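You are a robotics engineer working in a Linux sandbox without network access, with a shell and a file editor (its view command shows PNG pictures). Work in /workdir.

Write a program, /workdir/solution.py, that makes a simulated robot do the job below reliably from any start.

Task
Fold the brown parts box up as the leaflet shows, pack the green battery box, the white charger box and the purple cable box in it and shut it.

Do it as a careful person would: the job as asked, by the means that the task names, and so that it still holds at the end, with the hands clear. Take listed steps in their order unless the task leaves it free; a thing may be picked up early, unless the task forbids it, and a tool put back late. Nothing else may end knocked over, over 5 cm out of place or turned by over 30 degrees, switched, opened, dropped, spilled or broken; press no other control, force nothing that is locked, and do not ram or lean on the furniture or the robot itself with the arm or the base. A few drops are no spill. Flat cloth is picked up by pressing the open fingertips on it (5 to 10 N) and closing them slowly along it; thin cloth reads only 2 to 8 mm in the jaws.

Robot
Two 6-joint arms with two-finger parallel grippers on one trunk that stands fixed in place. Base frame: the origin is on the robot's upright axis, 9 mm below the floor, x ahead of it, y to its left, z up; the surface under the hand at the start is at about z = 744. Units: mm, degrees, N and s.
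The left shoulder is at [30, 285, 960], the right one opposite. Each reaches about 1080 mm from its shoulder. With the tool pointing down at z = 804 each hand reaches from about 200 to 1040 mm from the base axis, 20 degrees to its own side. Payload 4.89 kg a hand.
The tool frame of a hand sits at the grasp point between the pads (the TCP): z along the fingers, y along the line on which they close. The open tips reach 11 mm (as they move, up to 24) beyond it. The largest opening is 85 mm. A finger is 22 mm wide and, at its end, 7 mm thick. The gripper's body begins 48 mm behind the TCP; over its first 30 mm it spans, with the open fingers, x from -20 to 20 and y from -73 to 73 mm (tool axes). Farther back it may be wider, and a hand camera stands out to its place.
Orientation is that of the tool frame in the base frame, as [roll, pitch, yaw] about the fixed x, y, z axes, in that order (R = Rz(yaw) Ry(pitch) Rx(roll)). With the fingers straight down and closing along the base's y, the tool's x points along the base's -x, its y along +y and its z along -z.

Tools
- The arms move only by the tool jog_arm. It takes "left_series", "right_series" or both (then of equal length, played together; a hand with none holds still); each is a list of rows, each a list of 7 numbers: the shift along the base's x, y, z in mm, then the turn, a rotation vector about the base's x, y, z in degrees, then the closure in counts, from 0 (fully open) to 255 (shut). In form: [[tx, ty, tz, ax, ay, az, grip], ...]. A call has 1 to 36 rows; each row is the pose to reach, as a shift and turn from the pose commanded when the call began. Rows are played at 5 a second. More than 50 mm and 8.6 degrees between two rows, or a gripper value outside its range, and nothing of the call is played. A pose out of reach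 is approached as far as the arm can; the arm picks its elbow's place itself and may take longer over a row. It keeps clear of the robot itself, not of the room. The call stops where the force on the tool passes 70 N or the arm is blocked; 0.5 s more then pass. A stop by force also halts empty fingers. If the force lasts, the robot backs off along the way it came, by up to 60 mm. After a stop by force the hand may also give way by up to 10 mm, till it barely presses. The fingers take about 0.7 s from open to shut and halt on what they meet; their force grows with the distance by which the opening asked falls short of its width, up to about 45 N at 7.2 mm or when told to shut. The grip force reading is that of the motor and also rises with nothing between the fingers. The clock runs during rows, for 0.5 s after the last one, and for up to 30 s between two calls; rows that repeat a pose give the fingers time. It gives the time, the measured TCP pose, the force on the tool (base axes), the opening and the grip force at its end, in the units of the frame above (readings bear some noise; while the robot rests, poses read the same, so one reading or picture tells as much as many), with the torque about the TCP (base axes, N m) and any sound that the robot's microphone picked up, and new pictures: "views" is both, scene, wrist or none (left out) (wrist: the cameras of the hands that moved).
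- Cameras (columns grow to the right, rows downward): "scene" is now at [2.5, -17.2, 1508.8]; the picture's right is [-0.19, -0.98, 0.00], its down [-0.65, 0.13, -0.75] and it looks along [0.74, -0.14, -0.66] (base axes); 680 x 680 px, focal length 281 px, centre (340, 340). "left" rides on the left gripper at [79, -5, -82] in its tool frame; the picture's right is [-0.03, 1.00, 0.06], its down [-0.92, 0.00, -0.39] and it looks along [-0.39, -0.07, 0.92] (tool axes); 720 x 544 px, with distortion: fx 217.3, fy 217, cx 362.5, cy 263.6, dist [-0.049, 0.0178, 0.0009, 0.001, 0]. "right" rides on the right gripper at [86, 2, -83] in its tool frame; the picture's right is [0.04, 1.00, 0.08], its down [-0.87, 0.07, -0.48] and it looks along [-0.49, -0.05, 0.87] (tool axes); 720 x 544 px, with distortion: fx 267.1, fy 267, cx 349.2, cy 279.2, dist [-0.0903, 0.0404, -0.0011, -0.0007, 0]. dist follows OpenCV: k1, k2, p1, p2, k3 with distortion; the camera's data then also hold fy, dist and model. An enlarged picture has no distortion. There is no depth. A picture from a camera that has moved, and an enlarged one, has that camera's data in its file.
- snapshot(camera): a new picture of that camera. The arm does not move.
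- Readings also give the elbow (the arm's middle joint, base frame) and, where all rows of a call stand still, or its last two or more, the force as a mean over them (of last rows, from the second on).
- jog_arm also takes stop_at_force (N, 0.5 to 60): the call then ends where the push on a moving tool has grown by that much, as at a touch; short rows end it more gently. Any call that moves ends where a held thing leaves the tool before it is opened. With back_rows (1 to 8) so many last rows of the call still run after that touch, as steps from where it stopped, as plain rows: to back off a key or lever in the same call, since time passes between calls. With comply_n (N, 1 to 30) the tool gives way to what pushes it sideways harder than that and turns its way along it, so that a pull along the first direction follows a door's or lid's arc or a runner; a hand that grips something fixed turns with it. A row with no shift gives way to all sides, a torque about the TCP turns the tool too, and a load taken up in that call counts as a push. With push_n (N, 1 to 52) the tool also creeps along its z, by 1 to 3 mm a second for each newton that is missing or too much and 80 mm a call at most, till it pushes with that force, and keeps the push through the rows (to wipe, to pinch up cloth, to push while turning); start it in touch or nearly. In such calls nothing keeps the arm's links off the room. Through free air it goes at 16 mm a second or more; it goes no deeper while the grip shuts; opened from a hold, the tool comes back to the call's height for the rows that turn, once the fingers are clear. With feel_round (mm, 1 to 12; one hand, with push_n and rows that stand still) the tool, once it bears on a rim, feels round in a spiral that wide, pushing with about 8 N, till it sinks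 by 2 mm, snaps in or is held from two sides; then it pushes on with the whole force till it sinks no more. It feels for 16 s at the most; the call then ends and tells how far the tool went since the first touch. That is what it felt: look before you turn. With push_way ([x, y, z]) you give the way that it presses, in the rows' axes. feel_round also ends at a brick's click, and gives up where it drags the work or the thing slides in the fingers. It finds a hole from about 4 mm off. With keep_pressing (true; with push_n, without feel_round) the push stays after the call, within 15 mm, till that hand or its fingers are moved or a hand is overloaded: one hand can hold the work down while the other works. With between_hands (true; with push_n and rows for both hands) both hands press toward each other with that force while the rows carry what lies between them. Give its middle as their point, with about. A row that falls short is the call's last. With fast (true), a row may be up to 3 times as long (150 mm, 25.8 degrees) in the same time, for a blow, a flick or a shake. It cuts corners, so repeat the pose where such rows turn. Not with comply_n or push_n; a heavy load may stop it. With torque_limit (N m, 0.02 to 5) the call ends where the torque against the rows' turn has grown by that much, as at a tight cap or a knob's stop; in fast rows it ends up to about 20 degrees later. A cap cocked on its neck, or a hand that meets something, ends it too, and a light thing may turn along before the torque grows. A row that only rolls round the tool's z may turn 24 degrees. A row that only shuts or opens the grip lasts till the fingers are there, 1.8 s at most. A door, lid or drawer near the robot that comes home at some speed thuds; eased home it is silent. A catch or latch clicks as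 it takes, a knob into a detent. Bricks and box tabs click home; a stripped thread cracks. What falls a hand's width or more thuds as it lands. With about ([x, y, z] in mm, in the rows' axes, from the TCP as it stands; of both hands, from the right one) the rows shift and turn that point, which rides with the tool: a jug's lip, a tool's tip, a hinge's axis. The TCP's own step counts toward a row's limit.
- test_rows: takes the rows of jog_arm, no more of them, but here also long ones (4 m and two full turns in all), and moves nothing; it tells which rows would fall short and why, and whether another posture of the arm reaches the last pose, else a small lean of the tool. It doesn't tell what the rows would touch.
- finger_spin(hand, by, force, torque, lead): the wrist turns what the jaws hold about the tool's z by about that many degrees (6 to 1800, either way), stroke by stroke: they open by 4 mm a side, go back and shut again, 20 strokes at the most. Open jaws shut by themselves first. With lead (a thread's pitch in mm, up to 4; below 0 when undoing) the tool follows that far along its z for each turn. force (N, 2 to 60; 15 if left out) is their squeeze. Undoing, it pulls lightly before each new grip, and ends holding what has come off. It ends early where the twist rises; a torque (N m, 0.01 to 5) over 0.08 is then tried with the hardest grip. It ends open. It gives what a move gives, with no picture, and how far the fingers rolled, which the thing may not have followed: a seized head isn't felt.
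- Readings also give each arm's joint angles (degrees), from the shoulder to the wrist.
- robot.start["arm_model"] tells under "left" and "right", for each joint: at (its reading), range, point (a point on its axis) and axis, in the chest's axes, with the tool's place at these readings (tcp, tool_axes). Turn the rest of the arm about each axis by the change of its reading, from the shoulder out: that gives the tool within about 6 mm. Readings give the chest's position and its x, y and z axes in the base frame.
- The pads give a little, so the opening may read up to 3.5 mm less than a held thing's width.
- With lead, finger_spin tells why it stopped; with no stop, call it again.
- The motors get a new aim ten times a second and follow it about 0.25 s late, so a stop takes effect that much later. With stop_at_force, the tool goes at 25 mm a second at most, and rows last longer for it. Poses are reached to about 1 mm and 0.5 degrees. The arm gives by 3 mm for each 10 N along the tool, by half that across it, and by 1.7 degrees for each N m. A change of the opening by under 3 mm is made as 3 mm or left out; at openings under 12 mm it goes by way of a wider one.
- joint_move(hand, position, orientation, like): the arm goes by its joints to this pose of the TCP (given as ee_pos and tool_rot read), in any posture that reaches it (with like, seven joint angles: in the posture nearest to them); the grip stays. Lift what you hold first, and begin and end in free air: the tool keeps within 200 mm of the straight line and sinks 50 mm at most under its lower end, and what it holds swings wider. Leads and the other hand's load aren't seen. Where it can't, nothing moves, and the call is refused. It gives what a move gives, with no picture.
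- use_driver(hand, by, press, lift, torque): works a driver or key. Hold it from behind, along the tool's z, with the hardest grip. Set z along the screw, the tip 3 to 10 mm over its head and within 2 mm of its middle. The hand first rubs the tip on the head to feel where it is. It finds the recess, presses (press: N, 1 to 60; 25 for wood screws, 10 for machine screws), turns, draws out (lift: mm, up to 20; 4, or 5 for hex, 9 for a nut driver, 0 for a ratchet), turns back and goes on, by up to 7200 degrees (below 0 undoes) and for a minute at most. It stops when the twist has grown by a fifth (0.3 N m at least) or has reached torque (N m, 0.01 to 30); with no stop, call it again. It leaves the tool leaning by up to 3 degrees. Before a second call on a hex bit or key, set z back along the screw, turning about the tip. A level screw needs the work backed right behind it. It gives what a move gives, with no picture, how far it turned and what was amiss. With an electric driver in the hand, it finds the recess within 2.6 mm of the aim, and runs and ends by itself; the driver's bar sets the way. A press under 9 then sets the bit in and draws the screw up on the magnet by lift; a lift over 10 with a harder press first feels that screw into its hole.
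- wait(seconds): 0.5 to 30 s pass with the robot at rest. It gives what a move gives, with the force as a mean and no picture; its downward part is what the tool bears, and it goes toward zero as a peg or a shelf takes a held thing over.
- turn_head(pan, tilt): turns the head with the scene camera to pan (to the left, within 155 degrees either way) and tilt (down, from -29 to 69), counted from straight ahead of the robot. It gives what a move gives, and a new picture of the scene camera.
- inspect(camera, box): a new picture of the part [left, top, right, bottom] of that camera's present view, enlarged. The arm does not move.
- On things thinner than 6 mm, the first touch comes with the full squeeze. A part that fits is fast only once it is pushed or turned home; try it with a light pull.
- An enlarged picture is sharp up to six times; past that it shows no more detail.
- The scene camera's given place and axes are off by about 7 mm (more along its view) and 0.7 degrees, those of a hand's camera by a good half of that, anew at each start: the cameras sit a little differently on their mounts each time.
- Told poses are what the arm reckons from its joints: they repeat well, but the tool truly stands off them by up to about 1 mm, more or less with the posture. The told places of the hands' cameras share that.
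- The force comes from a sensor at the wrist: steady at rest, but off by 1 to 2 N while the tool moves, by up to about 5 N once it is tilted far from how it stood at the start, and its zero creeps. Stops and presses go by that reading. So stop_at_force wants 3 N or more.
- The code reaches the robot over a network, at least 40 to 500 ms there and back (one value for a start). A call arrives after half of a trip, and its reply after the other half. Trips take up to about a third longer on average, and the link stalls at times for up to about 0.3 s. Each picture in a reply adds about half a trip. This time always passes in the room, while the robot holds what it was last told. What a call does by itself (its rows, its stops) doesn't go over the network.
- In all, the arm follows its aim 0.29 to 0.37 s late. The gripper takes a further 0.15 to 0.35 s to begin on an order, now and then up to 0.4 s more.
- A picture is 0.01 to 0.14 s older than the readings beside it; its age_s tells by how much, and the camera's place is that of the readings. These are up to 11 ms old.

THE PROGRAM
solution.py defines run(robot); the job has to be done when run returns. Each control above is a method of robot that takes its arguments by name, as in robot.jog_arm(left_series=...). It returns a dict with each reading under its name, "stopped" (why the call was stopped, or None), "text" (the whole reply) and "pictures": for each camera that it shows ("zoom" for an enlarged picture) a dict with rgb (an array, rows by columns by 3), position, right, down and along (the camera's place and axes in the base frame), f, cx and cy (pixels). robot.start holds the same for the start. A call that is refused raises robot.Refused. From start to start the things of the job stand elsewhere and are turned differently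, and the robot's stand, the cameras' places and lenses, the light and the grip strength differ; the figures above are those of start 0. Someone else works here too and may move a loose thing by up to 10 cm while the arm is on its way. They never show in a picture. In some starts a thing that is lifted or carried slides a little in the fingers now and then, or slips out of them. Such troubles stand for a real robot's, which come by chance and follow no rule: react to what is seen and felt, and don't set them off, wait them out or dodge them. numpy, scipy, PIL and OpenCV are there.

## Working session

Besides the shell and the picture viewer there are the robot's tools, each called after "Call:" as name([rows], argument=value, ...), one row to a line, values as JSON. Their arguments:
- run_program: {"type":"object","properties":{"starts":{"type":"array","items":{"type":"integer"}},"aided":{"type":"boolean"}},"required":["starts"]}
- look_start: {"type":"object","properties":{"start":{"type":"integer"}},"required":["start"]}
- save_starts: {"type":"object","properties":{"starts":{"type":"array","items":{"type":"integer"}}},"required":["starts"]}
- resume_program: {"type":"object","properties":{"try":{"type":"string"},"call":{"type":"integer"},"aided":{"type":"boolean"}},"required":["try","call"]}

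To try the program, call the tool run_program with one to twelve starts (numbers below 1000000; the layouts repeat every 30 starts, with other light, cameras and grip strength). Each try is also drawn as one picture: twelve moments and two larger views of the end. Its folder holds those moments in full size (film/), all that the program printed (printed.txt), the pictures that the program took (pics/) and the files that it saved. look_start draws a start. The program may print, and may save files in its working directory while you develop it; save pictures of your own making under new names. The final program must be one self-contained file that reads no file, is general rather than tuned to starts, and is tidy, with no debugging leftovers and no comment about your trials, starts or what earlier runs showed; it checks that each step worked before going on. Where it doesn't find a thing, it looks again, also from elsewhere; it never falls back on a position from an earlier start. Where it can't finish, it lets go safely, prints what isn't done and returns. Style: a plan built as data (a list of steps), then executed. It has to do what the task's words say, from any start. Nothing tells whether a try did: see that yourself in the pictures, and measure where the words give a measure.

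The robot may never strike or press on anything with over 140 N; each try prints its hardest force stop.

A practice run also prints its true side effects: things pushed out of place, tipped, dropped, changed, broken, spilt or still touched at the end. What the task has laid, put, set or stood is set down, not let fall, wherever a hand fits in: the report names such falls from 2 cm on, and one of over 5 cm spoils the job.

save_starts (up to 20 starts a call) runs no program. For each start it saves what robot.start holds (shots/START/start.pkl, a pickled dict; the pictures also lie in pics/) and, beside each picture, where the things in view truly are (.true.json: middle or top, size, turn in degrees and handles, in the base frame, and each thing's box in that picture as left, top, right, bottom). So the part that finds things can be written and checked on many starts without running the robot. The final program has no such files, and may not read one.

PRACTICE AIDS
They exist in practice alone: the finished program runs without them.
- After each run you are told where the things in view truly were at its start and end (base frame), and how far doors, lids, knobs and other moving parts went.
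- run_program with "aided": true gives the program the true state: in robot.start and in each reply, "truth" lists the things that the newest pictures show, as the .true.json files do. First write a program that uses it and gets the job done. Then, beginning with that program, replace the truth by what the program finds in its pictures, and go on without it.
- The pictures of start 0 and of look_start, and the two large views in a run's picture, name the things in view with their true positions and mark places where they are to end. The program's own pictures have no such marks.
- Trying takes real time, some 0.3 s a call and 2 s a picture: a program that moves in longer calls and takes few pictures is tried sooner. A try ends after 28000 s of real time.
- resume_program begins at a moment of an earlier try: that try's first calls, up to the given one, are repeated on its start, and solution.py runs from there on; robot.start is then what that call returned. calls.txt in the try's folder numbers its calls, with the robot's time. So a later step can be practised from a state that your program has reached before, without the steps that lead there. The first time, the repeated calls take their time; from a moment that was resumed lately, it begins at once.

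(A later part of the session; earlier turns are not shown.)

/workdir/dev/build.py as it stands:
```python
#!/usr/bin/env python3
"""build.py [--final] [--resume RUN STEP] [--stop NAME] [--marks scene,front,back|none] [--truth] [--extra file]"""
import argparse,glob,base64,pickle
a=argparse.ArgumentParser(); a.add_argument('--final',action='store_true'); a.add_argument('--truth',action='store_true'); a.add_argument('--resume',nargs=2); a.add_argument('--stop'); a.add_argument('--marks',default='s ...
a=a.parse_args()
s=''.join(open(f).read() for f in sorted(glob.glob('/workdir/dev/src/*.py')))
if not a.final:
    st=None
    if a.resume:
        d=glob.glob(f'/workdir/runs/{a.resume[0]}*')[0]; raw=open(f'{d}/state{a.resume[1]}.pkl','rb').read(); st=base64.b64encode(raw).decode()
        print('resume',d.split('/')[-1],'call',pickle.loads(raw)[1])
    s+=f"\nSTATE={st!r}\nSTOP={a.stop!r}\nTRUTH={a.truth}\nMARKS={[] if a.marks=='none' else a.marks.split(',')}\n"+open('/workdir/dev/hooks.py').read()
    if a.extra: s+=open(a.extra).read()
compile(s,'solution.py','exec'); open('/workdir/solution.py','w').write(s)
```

```bash
cd /workdir && ls -la dev dev/src dev/old && wc -l dev/src/* dev/old/* dev/x.py dev/hooks.py dev/build.py dev/dry.py
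```

```text
dev:
total 10784
drwxr-xr-x 4 agent agent    4096 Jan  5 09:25 .
drwxr-xr-x 7 agent agent    4096 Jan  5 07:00 ..
-rwxr-xr-x 1 agent agent    1049 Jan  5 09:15 build.py
-rw-r--r-- 1 agent agent    2014 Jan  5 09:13 collect.py
-rw-r--r-- 1 agent agent    4266 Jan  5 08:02 dry.py
-rw-r--r-- 1 agent agent    1080 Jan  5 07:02 e1.py
-rw-r--r-- 1 agent agent     882 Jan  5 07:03 e2.py
-rw-r--r-- 1 agent agent    1064 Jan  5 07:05 e3.py
-rw-r--r-- 1 agent agent    1898 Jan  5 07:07 e4.py
-rw-r--r-- 1 agent agent    1598 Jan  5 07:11 e5.py
-rw-r--r-- 1 agent agent    1943 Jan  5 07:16 e6.py
-rw-r--r-- 1 agent agent    1201 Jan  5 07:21 e7.py
-rw-r--r-- 1 agent agent     196 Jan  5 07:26 e8.py
-rw-r--r-- 1 agent agent    1117 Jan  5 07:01 geom.py
-rw-r--r-- 1 agent agent    5617 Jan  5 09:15 hooks.py
-rw-r--r-- 1 agent agent  851328 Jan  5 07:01 leaf.png
-rw-r--r-- 1 agent agent    2297 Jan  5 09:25 lib.py
-rwxr-xr-x 1 agent agent     116 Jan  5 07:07 log
-rw-r--r-- 1 agent agent 2430718 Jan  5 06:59 m0.png
-rw-r--r-- 1 agent agent 2543493 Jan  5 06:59 m1.png
-rw-r--r-- 1 agent agent 1187359 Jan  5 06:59 m2.png
-rw-r--r-- 1 agent agent     892 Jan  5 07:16 mont.py
drwxr-xr-x 2 agent agent    4096 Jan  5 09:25 old
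-rw-r--r-- 1 agent agent    1121 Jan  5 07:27 outl.py
-rw-r--r-- 1 agent agent 3847628 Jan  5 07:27 rect.npy
drwxr-xr-x 2 agent agent    4096 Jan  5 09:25 src
-rw-r--r-- 1 agent agent     627 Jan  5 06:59 summ.py
-rw-r--r-- 1 agent agent     871 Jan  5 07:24 top.py
-rw-r--r-- 1 agent agent   49875 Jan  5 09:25 v.png
-rw-r--r-- 1 agent agent    7138 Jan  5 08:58 x.py
-rw-r--r-- 1 agent agent    3498 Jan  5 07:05 xlib.py

dev/old:
total 40
drwxr-xr-x 2 agent agent  4096 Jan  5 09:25 .
drwxr-xr-x 4 agent agent  4096 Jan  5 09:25 ..
-rw-r--r-- 1 agent agent 10152 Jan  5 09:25 40_skills.py
-rw-r--r-- 1 agent agent  1251 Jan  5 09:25 50_plan.py
-rw-r--r-- 1 agent agent  4266 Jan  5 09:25 dry.py
-rw-r--r-- 1 agent agent  5617 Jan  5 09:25 hooks.py

dev/src:
total 88
drwxr-xr-x 2 agent agent  4096 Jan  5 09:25 .
drwxr-xr-x 4 agent agent  4096 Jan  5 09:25 ..
-rw-r--r-- 1 agent agent 12740 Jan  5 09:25 10_base.py
-rw-r--r-- 1 agent agent  5975 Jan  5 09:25 20_carton.py
-rw-r--r-- 1 agent agent  6201 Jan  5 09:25 30_cameras.py
-rw-r--r-- 1 agent agent  6958 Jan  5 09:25 32_fitting.py
-rw-r--r-- 1 agent agent  5721 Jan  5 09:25 34_room.py
-rw-r--r-- 1 agent agent  4750 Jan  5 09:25 36_goods.py
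-rw-r--r-- 1 agent agent  7147 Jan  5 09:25 40_worker.py
-rw-r--r-- 1 agent agent 12223 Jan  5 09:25 42_packing.py
-rw-r--r-- 1 agent agent  1251 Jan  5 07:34 50_plan.py
   304 dev/src/10_base.py
   126 dev/src/20_carton.py
   136 dev/src/30_cameras.py
   148 dev/src/32_fitting.py
   110 dev/src/34_room.py
    91 dev/src/36_goods.py
   139 dev/src/40_worker.py
   225 dev/src/42_packing.py
    21 dev/src/50_plan.py
   218 dev/old/40_skills.py
    21 dev/old/50_plan.py
    71 dev/old/dry.py
    83 dev/old/hooks.py
    98 dev/x.py
    83 dev/hooks.py
    14 dev/build.py
    71 dev/dry.py
  1959 total
```

```bash
cd /workdir && cat dev/src/10_base.py
```

```text
"""Fold a one-piece mailer box from its flat blank, pack three small boxes in it and shut it.

Lengths are in mm, angles in degrees and forces in N.
"""
from collections import namedtuple

import cv2
import numpy as np
from scipy import ndimage, optimize
from scipy.spatial.transform import Rotation

X, Y, Z = np.eye(3)
HANDS = ("left", "right")


class Trouble(Exception):
    """A step did not work."""


# ---------------------------------------------------------------- geometry

def vec(*parts):
    return np.array(parts, float)


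def norm(v):
    return float(np.linalg.norm(v))


def unit(v):
    return np.asarray(v, float) / max(norm(v), 1e-9)


def sin(angle):
    return np.sin(np.radians(angle))


def cos(angle):
    return np.cos(np.radians(angle))


def tan(angle):
    return np.tan(np.radians(angle))


def atan2(y, x):
    return np.degrees(np.arctan2(y, x))


def acos(c):
    return np.degrees(np.arccos(np.clip(c, -1, 1)))


def wrap(angle, period=360):
    return (angle + period / 2) % period - period / 2


def cross(a, b):
    return vec(a[1] * b[2] - a[2] * b[1], a[2] * b[0] - a[0] * b[2], a[0] * b[1] - a[1] * b[0])


def turn(axis, angle):
    return cv2.Rodrigues(unit(axis) * np.radians(angle))[0]


def turn_between(a, b):
    """Rotation vector that takes the axes a to the axes b."""
    return Rotation.from_matrix(b @ a.T).as_rotvec(degrees=True)


def heading(angle):
    return vec(cos(angle), sin(angle), 0)


def tool_axes(pointing, camera_side):
    """Axes of a tool whose fingers point one way, with its camera toward the other."""
    z = unit(pointing)
    x = unit(camera_side - z * (camera_side @ z))
    return np.column_stack([x, cross(z, x), z])


def spaced(first, last, step):
    return np.linspace(first, last, int(np.ceil(abs(last - first) / step)) + 1)


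def within(points, outline):
    """How far plane points lie inside a convex outline."""
    edges = np.roll(outline, -1, axis=0) - outline
    normals = np.column_stack([edges[:, 1], -edges[:, 0]]) / np.hypot(edges[:, 0], edges[:, 1])[:, None]
    normals *= np.sign(np.sum(normals * (outline.mean(0) - outline)[:, :2], axis=1))[:, None]
    return (points[..., :2] @ normals.T - np.sum(normals * outline[:, :2], axis=1)).min(-1)


# ---------------------------------------------------------------- arms

Pose = namedtuple("Pose", "at axes opening")

PAD_HALF_WIDTH = 11.0
FINGER_THICKNESS = 7.0
FULL_OPENING = 85.0


def tip_length(opening):
    """How far the fingertips reach beyond the TCP; they swing on links of 57.5 mm."""
    return np.sqrt(57.5 ** 2 - (opening / 2 - 5.7) ** 2) - 33.2


def tip_pose(tip, axes, opening=0.0):
    return Pose(tip - axes[:, 2] * tip_length(opening), axes, opening)


def tip_of(pose):
    return pose.at + pose.axes[:, 2] * tip_length(pose.opening)


def tip_extent(axes, way):
    """How far the shut fingertips stand out from their middle in that direction."""
    return PAD_HALF_WIDTH * abs(axes[:, 0] @ way) + FINGER_THICKNESS * abs(axes[:, 1] @ way)


def shifted(pose, by):
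    return pose._replace(at=pose.at + by)


def hand_balls(pose):
    """Balls (x, y, z, radius) that cover the gripper and its camera, the fingertips first."""
    half, tip = pose.opening / 2, tip_length(pose.opening)
    fingers = [(half + 4, tip - 9, 12), (half + 5, tip - 25, 12), (half + 7, tip - 41, 13),
               (0.8 * half + 18, tip - 59, 19), (0.45 * half + 36, -58, 22), (35, -76, 27)]
    balls = np.array([(0, s * y, z, r) for y, z, r in fingers for s in (1, -1)] + [
        (0, 0, -76, 28), (0, 0, -118, 42), (-40, 0, -101, 21), (0, 0, -160, 42), (0, 0, -200, 44),
        (82, 0, -97, 23)])
    return np.column_stack([balls[:, :3] @ pose.axes.T + pose.at, balls[:, 3]])


class Arm:
    """Closed-form kinematics of one arm; the right arm is solved as the left one's mirror image."""

    def __init__(self, hand, start):
        model = start["arm_model"][hand]
        self.mirror = vec(1, 1 if hand == "left" else -1, 1)
        points = np.array(model["point"]) * self.mirror
        tcp = np.array(model["tcp"]) * self.mirror
        across = unit(model["axis"][1]) * self.mirror
        flat = lambda v: norm(v - across * (v @ across))
        self.shoulder = points[0] + np.array(start["chest position"]) * self.mirror
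        self.base = self.shoulder * self.mirror
        self.upper, self.fore = flat(points[3] - points[1]), flat(points[4] - points[3])
        self.offset = abs((points[5] - points[0]) @ across)
        self.knuckle = abs((points[6] - points[5]) @ (unit(model["axis"][5]) * self.mirror))
        self.length = abs((tcp - points[5]) @ (unit(model["axis"][6]) * self.mirror))
        self.limits = np.delete(np.array(model["range"]), 2, axis=0)

    def wrist(self, at, pointing):
        """Wrist point, heading, sideways axis and knuckle direction, all mirrored."""
        centre = (at - self.length * pointing) * self.mirror
        out = centre - self.shoulder
        bearing = atan2(out[1], out[0]) + 90 - acos(self.offset / max(norm(out[:2]), self.offset))
        side = heading(bearing + 90)
        return centre, bearing, side, unit(cross(pointing * self.mirror, side))

    def solve(self, pose):
        """Joint angles, spare reach, and the arm's skeleton from the elbow to the wrist."""
        x, z = pose.axes[:, 0] * self.mirror, pose.axes[:, 2] * self.mirror
        centre, bearing, side, knuckle = self.wrist(pose.at, pose.axes[:, 2])
        ahead = heading(bearing)
        root = centre - self.knuckle * knuckle
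        out, up = (root - self.shoulder) @ ahead, root[2] - self.shoulder[2]
        span = np.hypot(out, up)
        elbow = acos((span ** 2 - self.upper ** 2 - self.fore ** 2) / (2 * self.upper * self.fore))
        lift = atan2(out, up) - atan2(self.fore * sin(elbow), self.upper + self.fore * cos(elbow))
        joints = vec(-bearing, lift, elbow, lift + elbow + atan2(knuckle[2], knuckle @ ahead),
                     acos(-z @ side), atan2(x @ cross(z, knuckle), -x @ knuckle))
        bend = self.shoulder + self.upper * (ahead * sin(lift) + Z * cos(lift))
        skeleton = np.array([bend, root + side * self.offset, root, centre]) * self.mirror
        return joints, self.upper + self.fore - span, skeleton

    def balls(self, pose):
        """Balls that cover the hand and the arm."""
        bend, end, root, centre = self.solve(pose)[2]
        inward = root - end
        links = [(centre, centre - 25 * pose.axes[:, 2], 46, 2), (centre + 0.2 * (centre - root), root, 46, 4),
                 (root, end - 0.15 * inward, 47, 4), (end, bend, 48, 8), (bend, bend + 1.25 * inward, 70, 4),
                 (bend + inward, self.base + inward, 62, 7)]
        return np.vstack([hand_balls(pose)] + [np.linspace([*a, r], [*b, r], n) for a, b, r, n in links])

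    def slack(self, pose):
        """Distance from the nearest limit of the arm or from the trunk; below zero the pose is out of reach."""
        joints, spare, skeleton = self.solve(pose)
        ends = np.delete(np.minimum(joints - self.limits[:, 0], self.limits[:, 1] - joints), 2)
        trunk = np.maximum(skeleton[1:, 0] - 240, skeleton[1:, 2] - 890).min()
        return min(spare - 8, 3 * (ends.min() - 5), 3 * (75 - abs(joints[4] - 90)), 6 * (156 - joints[2]), trunk)

    def drawn_in(self, pose):
        """The pose, moved toward the shoulder if it is beyond the stretched arm."""
        while self.solve(pose)[1] < 9:
            pose = shifted(pose, 3 * unit((self.base - pose.at) * (1, 1, 0)))
        return pose

    def spin(self, first, last):
        """How far the tool turns on its way between two poses."""
        swing = acos(first.axes[:, 2] @ last.axes[:, 2])
        roll = self.solve(first)[0][5] - self.solve(last)[0][5]
        return max(np.hypot(swing, roll), norm(turn_between(first.axes, last.axes)))

    def glide(self, first, last, count):
        """Poses on a straight line, with the wrist rolling the way that its joint allows."""
        rolls = self.solve(first)[0][5], self.solve(last)[0][5]
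        poses = []
        for share in np.linspace(0, 1, count + 1)[1:]:
            at = first.at + (last.at - first.at) * share
            z = unit(first.axes[:, 2] * (1 - share) + last.axes[:, 2] * share)
            knuckle = self.wrist(at, z)[3]
            roll = rolls[0] + (rolls[1] - rolls[0]) * share
            x = (cross(z * self.mirror, knuckle) * sin(roll) - knuckle * cos(roll)) * self.mirror
            poses.append(Pose(at, tool_axes(z, x), last.opening))
        return poses


class Slipped(Trouble):
    """What a hand carried has left it."""


class Rig:
    """Moves the hands through absolute poses and keeps the newest readings."""

    def __init__(self, robot):
        self.robot = robot
        self.reply = robot.start
        self.arms = {hand: Arm(hand, robot.start) for hand in HANDS}
        self.aim = {hand: self.pose(hand) for hand in HANDS}
        self.carrying = None

    def pose(self, hand):
        axes = Rotation.from_euler("xyz", self.reply[hand + "_tool_rot"], degrees=True).as_matrix()
        return Pose(vec(*self.reply[hand + "_ee_pos"]), axes, min(self.opening(hand), FULL_OPENING))

    def opening(self, hand):
        return float(self.reply[hand + "_grip_width"])

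    def force(self, hand):
        return vec(*self.reply.get(hand + "_mean force", self.reply[hand + "_ft_force"]))

    def rest(self, seconds=0.5):
        self.reply = self.robot.wait(seconds=seconds)

    def rows(self, hand, poses, step):
        """The poses, filled in so that no row is longer than step or turns too far."""
        rows, last = [], self.aim[hand]
        for pose in poses:
            spin = turn_between(last.axes, pose.axes)
            count = int(np.ceil(max(norm(pose.at - last.at) / step, norm(spin) / 8, 1e-3)))
            for share in np.arange(1, count + 1) / count:
                rows.append(Pose(last.at + (pose.at - last.at) * share,
                                 turn(spin, norm(spin) * share) @ last.axes, pose.opening))
            last = pose
        return rows

    def play(self, paths, step=45.0, **options):
        """Runs the hands along their paths; true if a touch that was asked for ended the move."""
        rows = {hand: self.rows(hand, poses, step) for hand, poses in paths.items()}
        count = max(map(len, rows.values()))
        rows = {hand: r + r[-1:] * (count - len(r)) for hand, r in rows.items()}
        for first in range(0, count, 36):
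            series = {}
            for hand in rows:
                part, origin = rows[hand][first:first + 36], self.aim[hand]
                series[hand + "_series"] = [
                    [*(p.at - origin.at).tolist(), *turn_between(origin.axes, p.axes).tolist(),
                     int(round(255 * (1 - p.opening / FULL_OPENING)))] for p in part]
                self.aim[hand] = part[-1]
            self.reply = self.robot.jog_arm(**series, **options)
            why = self.reply["stopped"] or ("out of reach" if "out of reach" in self.reply["text"] else "")
            if not why:
                continue
            for hand in rows:
                self.aim[hand] = self.pose(hand)._replace(opening=self.aim[hand].opening)
            if "stop_at_force" in options and "force" in why:
                return True
            if "left the tool" not in why:
                raise Trouble(f"a move of the {' and '.join(rows)} hand fell short: {why}")
            if self.carrying in rows:
                raise Slipped("it slipped out of the fingers")
            done = min(np.argmin([norm(p.at - self.aim[hand].at) for p in r[first:first + 36]])
                       for hand, r in rows.items())
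            return self.play({hand: r[first + done:] for hand, r in rows.items()}, step, **options)
        return False

    def move(self, hand, poses, step=45.0, **options):
        return self.play({hand: poses}, step, **options)

    def settle(self, hand):
        """In free air the aim is where the hand stands, even after a stop has shifted it."""
        pose = self.pose(hand)
        if norm(pose.at - self.aim[hand].at) > 2.5 or norm(turn_between(pose.axes, self.aim[hand].axes)) > 1.5:
            self.rest()
            self.aim[hand] = self.pose(hand)._replace(opening=self.aim[hand].opening)

    def route(self, hand, goal, height):
        """Up until all of the hand is above a height, across, and down to the goal."""
        arm = self.arms[hand]
        up, over = (arm.drawn_in(shifted(pose, Z * max(0, height - (hand_balls(pose) @ (0, 0, 1, -1)).min())))
                    for pose in (self.aim[hand], goal))
        return [up, *arm.glide(up, over, int(max(norm(over.at - up.at) / 44, arm.spin(up, over) / 7)) + 1), goal]
```

```bash
cd /workdir && cat dev/src/20_carton.py
```

```text
# ---------------------------------------------------------------- the carton

# Carton frame: the origin lies under the middle of the floor panel, x points to the side that is
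# nearer to the robot, y to the lid and z up. Outlines are those of the flat blank.
CARD = 1.5
Panel = namedtuple("Panel", "parent crease outward depth outline")


def both_halves(half):
    return half + [(-x, y) for x, y in reversed(half)]


def carton_panels():
    def panel(parent, crease, outward, outline):
        crease, outward = vec(*crease, CARD / 2), vec(*outward, 0)
        outline = np.array([(x, y, CARD / 2) for x, y in outline])
        return Panel(parent, crease, outward, ((outline - crease) @ outward).max(), outline)

    panels = {
        "floor": panel(None, (0, 79.7), (0, -1), both_halves([(100.9, -79.5), (100.9, 79.5)])),
        "front wall": panel("floor", (0, -79.5), (0, -1), both_halves([(101.8, -79.5), (101.8, -131.7)])),
        "wall top": panel("front wall", (0, -131.7), (0, -1), both_halves([(99.5, -131.7), (99.5, -136.3)])),
        "inner wall": panel("wall top", (0, -136.3), (0, -1), both_halves([(99.2, -136.3), (96.2, -186.2)])),
        "back wall": panel("floor", (0, 79.5), (0, 1), both_halves([(101.8, 79.5), (101.8, 131.6)])),
        "lid": panel("back wall", (0, 131.6), (0, 1), both_halves([(97.5, 131.6), (97.5, 283.7)])),
        "flap": panel("lid", (0, 283.7), (0, 1), both_halves([(94, 283.7), (83, 328)])),
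    }
    for name, s in (("near", 1), ("far", -1)):
        sided = lambda points: [(s * x, y) for x, y in points]
        panels[name + " side"] = panel("floor", (s * 100.9, 0), (s, 0), sided(
            [(100.9, -77.1), (153.3, -77.1), (153.3, 77.1), (100.9, 77.1)]))
        for end, e, tip in (("front", -1, 136.6), ("back", 1, 133.6)):
            panels[f"{name} {end} ear"] = panel(name + " side", (s * 100.9, e * 77.1), (0, e), sided(
                [(103, e * 77.1), (152.3, e * 77.1), (152.3, e * (tip - 19.7)), (142.4, e * tip), (103, e * tip)]))
        panels[name + " wing"] = panel("lid", (s * 97.5, 208), (s, 0), sided(
            [(97.5, 136.3), (107, 138.6), (116, 144.5), (125, 153.5), (134.5, 167.5), (143.3, 185),
             (143.3, 261), (97.5, 279)]))
    return panels


def edge_marks():
    """Pairs of points 1 mm apart along all edges, the panel of each, and the panel hinged there (or -1)."""
    def hinged(panel, a, b):
        return panel.parent and max(abs((end - panel.crease) @ panel.outward) for end in (a, b)) < 0.1

    marks = []
    for owner, (name, panel) in enumerate(PANELS.items()):
        for a, b in zip(panel.outline, np.roll(panel.outline, -1, axis=0)):
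            child = [k for k, other in enumerate(PANELS.values()) if other.parent == name and hinged(other, a, b)]
            count = 0 if hinged(panel, a, b) else int(round(norm(b - a) / 7))
            for point in a + np.outer(np.arange(count) + 0.5, b - a) / max(count, 1):
                marks.append(([point, point + unit(b - a)], owner, (child + [-1])[0]))
    return map(np.array, zip(*marks))


PANELS = carton_panels()
MARKS, MARK_OWNERS, MARK_CREASES = edge_marks()


def set_after(fold):
    """The angle that a crease keeps once it has been folded so far and let go."""
    return 0.6 * (fold - 9.3)


class Carton:
    """Where the carton lies and how far each crease is folded; the floor's angle tips it back onto its lid."""

    def __init__(self, origin, bearing, handed):
        self.origin, self.bearing, self.handed = np.array(origin, float), bearing, handed
        self.angles = dict.fromkeys(PANELS, 0.0)

    @property
    def axes(self):
        """Left-handed when the lid lies to the robot's left, so that one plan serves both ways round."""
        return np.column_stack([heading(self.bearing - 90 * self.handed), heading(self.bearing), Z])

    def point(self, *local):
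        return self.origin + self.axes @ vec(*local)

    def way(self, *local):
        return self.axes @ vec(*local)

    def local(self, points):
        return (points - self.origin) @ self.axes

    def changed(self, angles=None, shift=(0, 0, 0), spin=0.0):
        other = Carton(self.origin + shift, self.bearing + spin, self.handed)
        other.angles = {**self.angles, **(angles or {})}
        return other

    def placing(self, name, parent=None):
        """Axes and shift that take a panel from the flat blank to where it is now."""
        panel = PANELS[name]
        axes, shift = parent or (self.placing(panel.parent) if panel.parent else (self.axes, self.origin))
        fold = turn(cross(panel.outward, Z), self.angles[name])
        return axes @ fold, shift + axes @ (panel.crease - fold @ panel.crease)

    def on(self, name, x, y):
        """Where the blank's point (x, y) of that panel is now."""
        axes, shift = self.placing(name)
        return shift + axes @ vec(x, y, CARD / 2)

    def outline(self, name):
        axes, shift = self.placing(name)
        return PANELS[name].outline @ axes.T + shift

    def marks(self):
        """Where the edge marks are now, and the points 1 mm farther along their edges."""
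        placed = {}
        for name, panel in PANELS.items():
            placed[name] = self.placing(name, placed.get(panel.parent))
        axes, shifts = map(np.array, zip(*placed.values()))
        return np.einsum("nij,nkj->kni", axes[MARK_OWNERS], MARKS) + shifts[MARK_OWNERS]

    def hides(self, points, eye):
        """Which points lie behind a panel, seen from the eye."""
        hidden = np.zeros(len(points), bool)
        for name, panel in PANELS.items():
            axes, shift = self.placing(name)
            spots, top = ((p - shift) @ axes - Z * CARD / 2 for p in (points, eye))
            behind = spots[:, 2] * np.sign(top[2]) < -1
            share = spots[behind, 2:] / (spots[behind, 2:] - top[2])
            hidden[behind] |= within(spots[behind] + (top - spots[behind]) * share, panel.outline) > 0.5
        return hidden
```

```bash
cd /workdir && cat dev/src/30_cameras.py dev/src/32_fitting.py
```

```text
# ---------------------------------------------------------------- cameras

WARM, GREEN, LIGHT = range(3)


class View:
    """One picture, as tones, with its camera's place; the pixels that show the robot are marked."""

    def __init__(self, picture, camera, rig):
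        self.camera, self.card_warmth = camera, -np.inf
        self.told_at = vec(*picture["position"])
        self.told_axes = np.column_stack([picture[key] for key in ("right", "down", "along")])
        self.focal = vec(picture["f"], picture.get("fy", picture["f"]))
        self.centre = vec(picture["cx"], picture["cy"])
        self.lens = vec(*picture.get("dist", [0] * 5))
        self.mounted(np.zeros(6))
        red, green, blue = np.moveaxis(np.log(cv2.GaussianBlur(np.float32(picture["rgb"]), (0, 0), 0.9) + 4), 2, 0)
        self.tones = np.dstack([red - blue, green - (red + blue) / 2, (red + green + blue) / 3])
        rows, columns = red.shape
        rays = self.rays(np.dstack(np.meshgrid(np.arange(2, columns, 4), np.arange(2, rows, 4))))
        balls = np.vstack([rig.arms[hand].balls(rig.pose(hand)) for hand in HANDS]) - (*self.at, 0)
        touch = np.sum(balls[:, :3] ** 2, axis=1) - balls[:, 3] ** 2
        outside = touch > 25 ** 2
        clear = (rays @ balls[outside, :3].T < np.sqrt(touch[outside])).all(-1)
        self.clear = cv2.resize(cv2.erode(np.float32(clear), None), (columns, rows))

    def mounted(self, error):
        """Allows for the shift and the turn by which the camera sits off its told place."""
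        self.at = self.told_at + self.told_axes @ error[:3]
        self.axes = self.told_axes @ turn(error[3:], norm(error[3:]))

    def rays(self, pixels):
        flat = (np.reshape(pixels, (-1, 1, 2)) - self.centre) / self.focal
        flat = cv2.undistortPoints(flat, np.eye(3), self.lens).reshape(np.shape(pixels))
        rays = flat @ self.axes[:, :2].T + self.axes[:, 2]
        return rays / np.linalg.norm(rays, axis=-1, keepdims=True)

    def pixels(self, points):
        seen = (points - self.at) @ self.axes
        x, y = np.moveaxis(seen[..., :2] / np.maximum(seen[..., 2:], 1), -1, 0)
        k1, k2, p1, p2, k3 = self.lens
        r2 = np.minimum(x * x + y * y, 4)
        bulge = 1 + r2 * (k1 + r2 * (k2 + r2 * k3)) + 2 * (p1 * np.clip(y, -2, 2) + p2 * np.clip(x, -2, 2))
        return np.stack([x * bulge + p2 * r2, y * bulge + p1 * r2], -1) * self.focal + self.centre

    def sample(self, pixels):
        """Tones at these pixels, and whether each lies in the picture and clear of the robot."""
        grid = np.float32(np.clip(pixels, -99, 9999)).reshape(len(pixels), -1, 2)
        tones, clear = (cv2.remap(image, grid, None, cv2.INTER_LINEAR) for image in (self.tones, self.clear))
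        return tones.reshape(*pixels.shape[:-1], 3), clear.reshape(pixels.shape[:-1]) > 0.99

    def tones_at(self, points):
        return self.sample(self.pixels(points))


class Eyes:
    """Takes views, allowing for what is known of the cameras' mounting errors."""

    def __init__(self, robot, rig):
        self.robot, self.rig = robot, rig
        self.mounts = {camera: np.zeros(6) for camera in robot.start["pictures"]}
        self.first = {camera: View(picture, camera, rig) for camera, picture in robot.start["pictures"].items()}

    def view(self, camera, picture):
        view = View(picture, camera, self.rig)
        view.mounted(self.mounts[camera])
        return view

    def whole(self, camera):
        return self.view(camera, self.robot.snapshot(camera=camera)["pictures"][camera])

    def zoom(self, point, half):
        """An enlarged view from the head of what lies within half of a point."""
        view = self.first["scene"]
        size = half * view.focal[0] / ((point - view.at) @ view.axes[:, 2])
        middle = np.clip(view.pixels(point), size, len(view.clear) - size)
        box = [int(edge) for edge in (*(middle - size), *(middle + size))]
        return self.view("scene", self.robot.inspect(camera="scene", box=box)["pictures"]["zoom"])

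    def turn_head(self, pan):
        self.first["scene"] = self.view("scene", self.robot.turn_head(pan=pan, tilt=45)["pictures"]["scene"])


CELL = 4.0
MAP_CORNER = vec(100, -1200)
MAP_SHAPE = (330, 600)


def map_points(height):
    """Middles of the cells of a level map of the robot's surroundings."""
    return np.dstack([np.moveaxis(np.indices(MAP_SHAPE), 0, 2) * CELL + MAP_CORNER, np.full(MAP_SHAPE, height)])


def covered(outlines, corner=MAP_CORNER, shape=MAP_SHAPE):
    """The cells under these outlines."""
    cells = np.zeros(shape, np.uint8)
    for outline in outlines:
        cv2.fillConvexPoly(cells, np.int32((outline[:, :2] - corner)[:, ::-1] / CELL * 16), 1, shift=4)
    return cells > 0


def distance_from(cells):
    return cv2.distanceTransform(np.uint8(~cells), cv2.DIST_L2, 5) * CELL


def opened(cells, size):
    return cv2.morphologyEx(np.uint8(cells), cv2.MORPH_OPEN, np.ones((size, size), np.uint8)) > 0


def closed(cells, size):
    return ~opened(~cells, size)


def spot_blank(views, height):
    """The flat blank, found as a shape that is warmer in colour than what lies round it."""
    total, count = np.zeros(MAP_SHAPE), np.zeros(MAP_SHAPE)
    for view in views:
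        tones, clear = view.tones_at(map_points(height))
        if clear.sum() > 5000:
            cool, warm = np.percentile(tones[clear, WARM], (8, 98))
            total += clear * np.clip((tones[..., WARM] - cool) / (warm - cool), 0, 1) ** 2
            count += clear
    warmth = np.float32((total + 0.01) / (count + 0.04))
    found = []
    for bearing in range(0, 360, 3):
        blank = Carton((0, 0, height), bearing, 1)
        inside = covered(map(blank.outline, PANELS), -94 * CELL, (189, 189))
        ring = ~inside & (distance_from(inside) < 28)
        rim = inside & (distance_from(~inside) < 28)
        pattern = 0.5 * (inside / inside.sum() + rim / rim.sum()) - ring / ring.sum()
        _, score, _, cell = cv2.minMaxLoc(cv2.filter2D(warmth, -1, np.float32(pattern)))
        found.append((score, bearing, cell))
    score, bearing, cell = max(found)
    return Carton((*(MAP_CORNER + vec(*cell[::-1]) * CELL), height), bearing, 1), score


# ---------------------------------------------------------------- the carton in pictures

MOUNT_PLAY = {"scene": (7, 7, 12, 0.7, 0.7, 0.7), "left": (4, 4, 7, 0.4, 0.4, 0.4), "right": (4, 4, 7, 0.4, 0.4, 0.4)}


def softened(misses, scale):
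    """Misses that count less and less beyond the scale."""
    return np.sign(misses) * scale * np.sqrt(np.log1p((misses / scale) ** 2))


def edge_profiles(view, carton, reach):
    """Looks across the carton's visible edges.

    Gives their marks, lines of pixels across them, the mm from one such pixel to the next, and the tones there.
    """
    points, ahead = carton.marks()
    pixels = view.pixels(points)
    along = view.pixels(ahead) - pixels
    per_mm = view.focal[0] / np.maximum((points - view.at) @ view.axes[:, 2], 1)
    sharp = np.abs([*carton.angles.values(), 90])[MARK_CREASES] > 25
    marks = np.flatnonzero(sharp & (np.hypot(*along.T) > 0.25 * per_mm) & ~carton.hides(points, view.at))
    pixels, along, per_mm = pixels[marks], along[marks], per_mm[marks]
    stride = np.maximum(0.5 / per_mm, 0.5)
    across = along[:, ::-1] * (1, -1) * (stride * per_mm / np.hypot(*along.T))[:, None]
    count = int(reach / np.median(stride)) + 2
    lines = pixels[:, None] + np.arange(-count, count + 1)[:, None] * across[:, None]
    tones, clear = view.sample(lines[:, :, None] + np.arange(-3, 4, 1.5)[:, None] * along[:, None, None])
    shows = clear.all((1, 2))
    return marks[shows], lines[shows], stride[shows], tones[shows].mean(2)


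def edge_strength(tones):
    return np.linalg.norm((tones[:, 2:] - tones[:, :-2]) * (1, 1, 1.5), axis=-1)


def match_edges(view, carton, reach):
    """Marks of the carton, the pixels of the edges nearest to them, and the mm per pixel across those."""
    marks, lines, stride, tones = edge_profiles(view, carton, reach)
    strength, rows = edge_strength(tones), np.arange(len(marks))
    peaks = strength[:, 1:-1] * (strength[:, 1:-1] >= np.maximum(strength[:, :-2], strength[:, 2:]))
    offsets = stride[:, None] * (np.arange(peaks.shape[1]) - peaks.shape[1] // 2)
    best = np.argmax(np.sqrt(np.maximum(peaks - 0.03, 0)) * np.exp(-(offsets / reach) ** 2), axis=1)
    before, top, after = (strength[rows, best + k] for k in range(3))
    step = lines[:, 1] - lines[:, 0]
    pixels = lines[rows, best + 2] + step * ((after - before) / (4 * top - 2 * before - 2 * after + 1e-6))[:, None]
    found = peaks[rows, best] > 0.035
    return marks[found], pixels[found], (step * (stride / np.sum(step ** 2, axis=1))[:, None])[found]


def edge_misses(views, carton, matches):
    points = carton.marks()[0]
    return np.concatenate([np.sum((view.pixels(points[marks]) - pixels) * across, axis=1)
                           for view, (marks, pixels, across) in zip(views, matches)])


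def support(views, carton):
    """The visible marks, and for each from -1 to 1 how clearly an edge of card shows there."""
    marks, scores = [], []
    for view in views:
        shown, _, _, tones = edge_profiles(view, carton, 1.5)
        on_card = tones[..., WARM].max(1) > 0.7 * view.card_warmth
        marks.append(shown)
        scores.append(2 * on_card * np.clip(edge_strength(tones).max(1) / 0.06 - 0.4, 0, 1) - 1)
    return np.concatenate(marks), np.concatenate(scores)


def agreement(views, carton):
    """The share of the carton's visible edges that show where they should."""
    scores = support(views, carton)[1]
    return np.sum(scores > 0) / max(len(scores), 80)


def calibrate(views, blank, felt=False):
    """Fits the flat blank's place and the cameras' mounting errors to all views at once."""
    play = np.concatenate([(50, 50, 0.1 if felt else 12, 10), *MOUNT_PLAY.values()])

    def apply(values):
        mounts = dict(zip(MOUNT_PLAY, values[4:].reshape(-1, 6)))
        for view in views:
            view.mounted(mounts[view.camera])
        return blank.changed(shift=values[:3], spin=values[3]), mounts

    def misses(values):
        return np.append(0.3 * softened(edge_misses(views, apply(values)[0], matches), reach / 5), values / play)

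    values = np.zeros(len(play))
    for reach in (30, 20, 12, 7, 4):
        matches = [match_edges(view, apply(values)[0], reach) for view in views]
        values = optimize.least_squares(misses, values, method="lm", x_scale=play, ftol=1e-3).x
    return apply(values)


def refine(views, carton, names, reaches):
    """Fits the carton's place, and the angles of these panels, to the edges near by."""
    play = vec(15, 15, 5, *[8] * len(names))

    def apply(values):
        angles = {name: carton.angles[name] + more for name, more in zip(names, values[3:])}
        return carton.changed(angles, (*values[:2], 0), values[2])

    def misses(values):
        return np.append(0.5 * softened(edge_misses(views, apply(values), matches), reach / 4), values / play)

    values = np.zeros(len(play))
    for reach in reaches:
        matches = [match_edges(view, apply(values), reach) for view in views]
        values = optimize.least_squares(misses, values, method="lm", x_scale=play, ftol=1e-3).x
    return apply(values)


def scan(views, carton, name):
    """Tries all angles of one crease and keeps the one that the views bear out best."""
    def score(angle):
        return support(views, carton.changed({name: angle}))[1].sum() - abs(angle - carton.angles[name]) / 25

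    angles = np.arange(0, 45, 1.0) if name == "floor" else np.arange(-4, 112, 1 if name in ("lid", "back wall") else 2)
    return carton.changed({name: max(angles, key=score)})


def seek(view, carton):
    """The place, up to 14 cm off, at which no edge of the carton stands out from the card in a view."""
    card = opened(view.tones[..., WARM] > 0.8 * view.card_warmth, 3)
    outside = cv2.distanceTransform(np.uint8(~card), cv2.DIST_L2, 3).clip(0, np.where(view.clear > 0.5, 25, 4))
    shifts = np.array([(x, y, 0) for x in range(-140, 141, 7) for y in range(-140, 141, 7)])
    found = []
    for spin in range(-36, 37, 3):
        pixels = view.pixels(carton.changed(spin=spin).marks()[0][::3] + shifts[:, None])
        cost = ndimage.map_coordinates(outside, pixels.T[::-1], order=0, cval=6).mean(0)
        found.append((cost.min(), spin, cost.argmin()))
    _, spin, index = min(found)
    return carton.changed(shift=shifts[index], spin=spin)


def track(views, carton, loose):
    """The carton as the views show it; the angles of the loose panels may be far from those expected."""
    def fit(guess):
        guess = refine(views, guess, [], (14, 8, 5))
        for name in loose:
            guess = scan(views, guess, name)
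        bent = [name for name, angle in guess.angles.items() if abs(angle) > 4 and name != "wall top"]
        return refine(views, guess, bent, (8, 5, 3))

    fits = [fit(carton)]
    if agreement(views, fits[0]) < 0.75:
        fits += [fit(fits[0]), fit(seek(views[0], carton))]
    return max(fits, key=lambda found: support(views, found)[1].sum())
```

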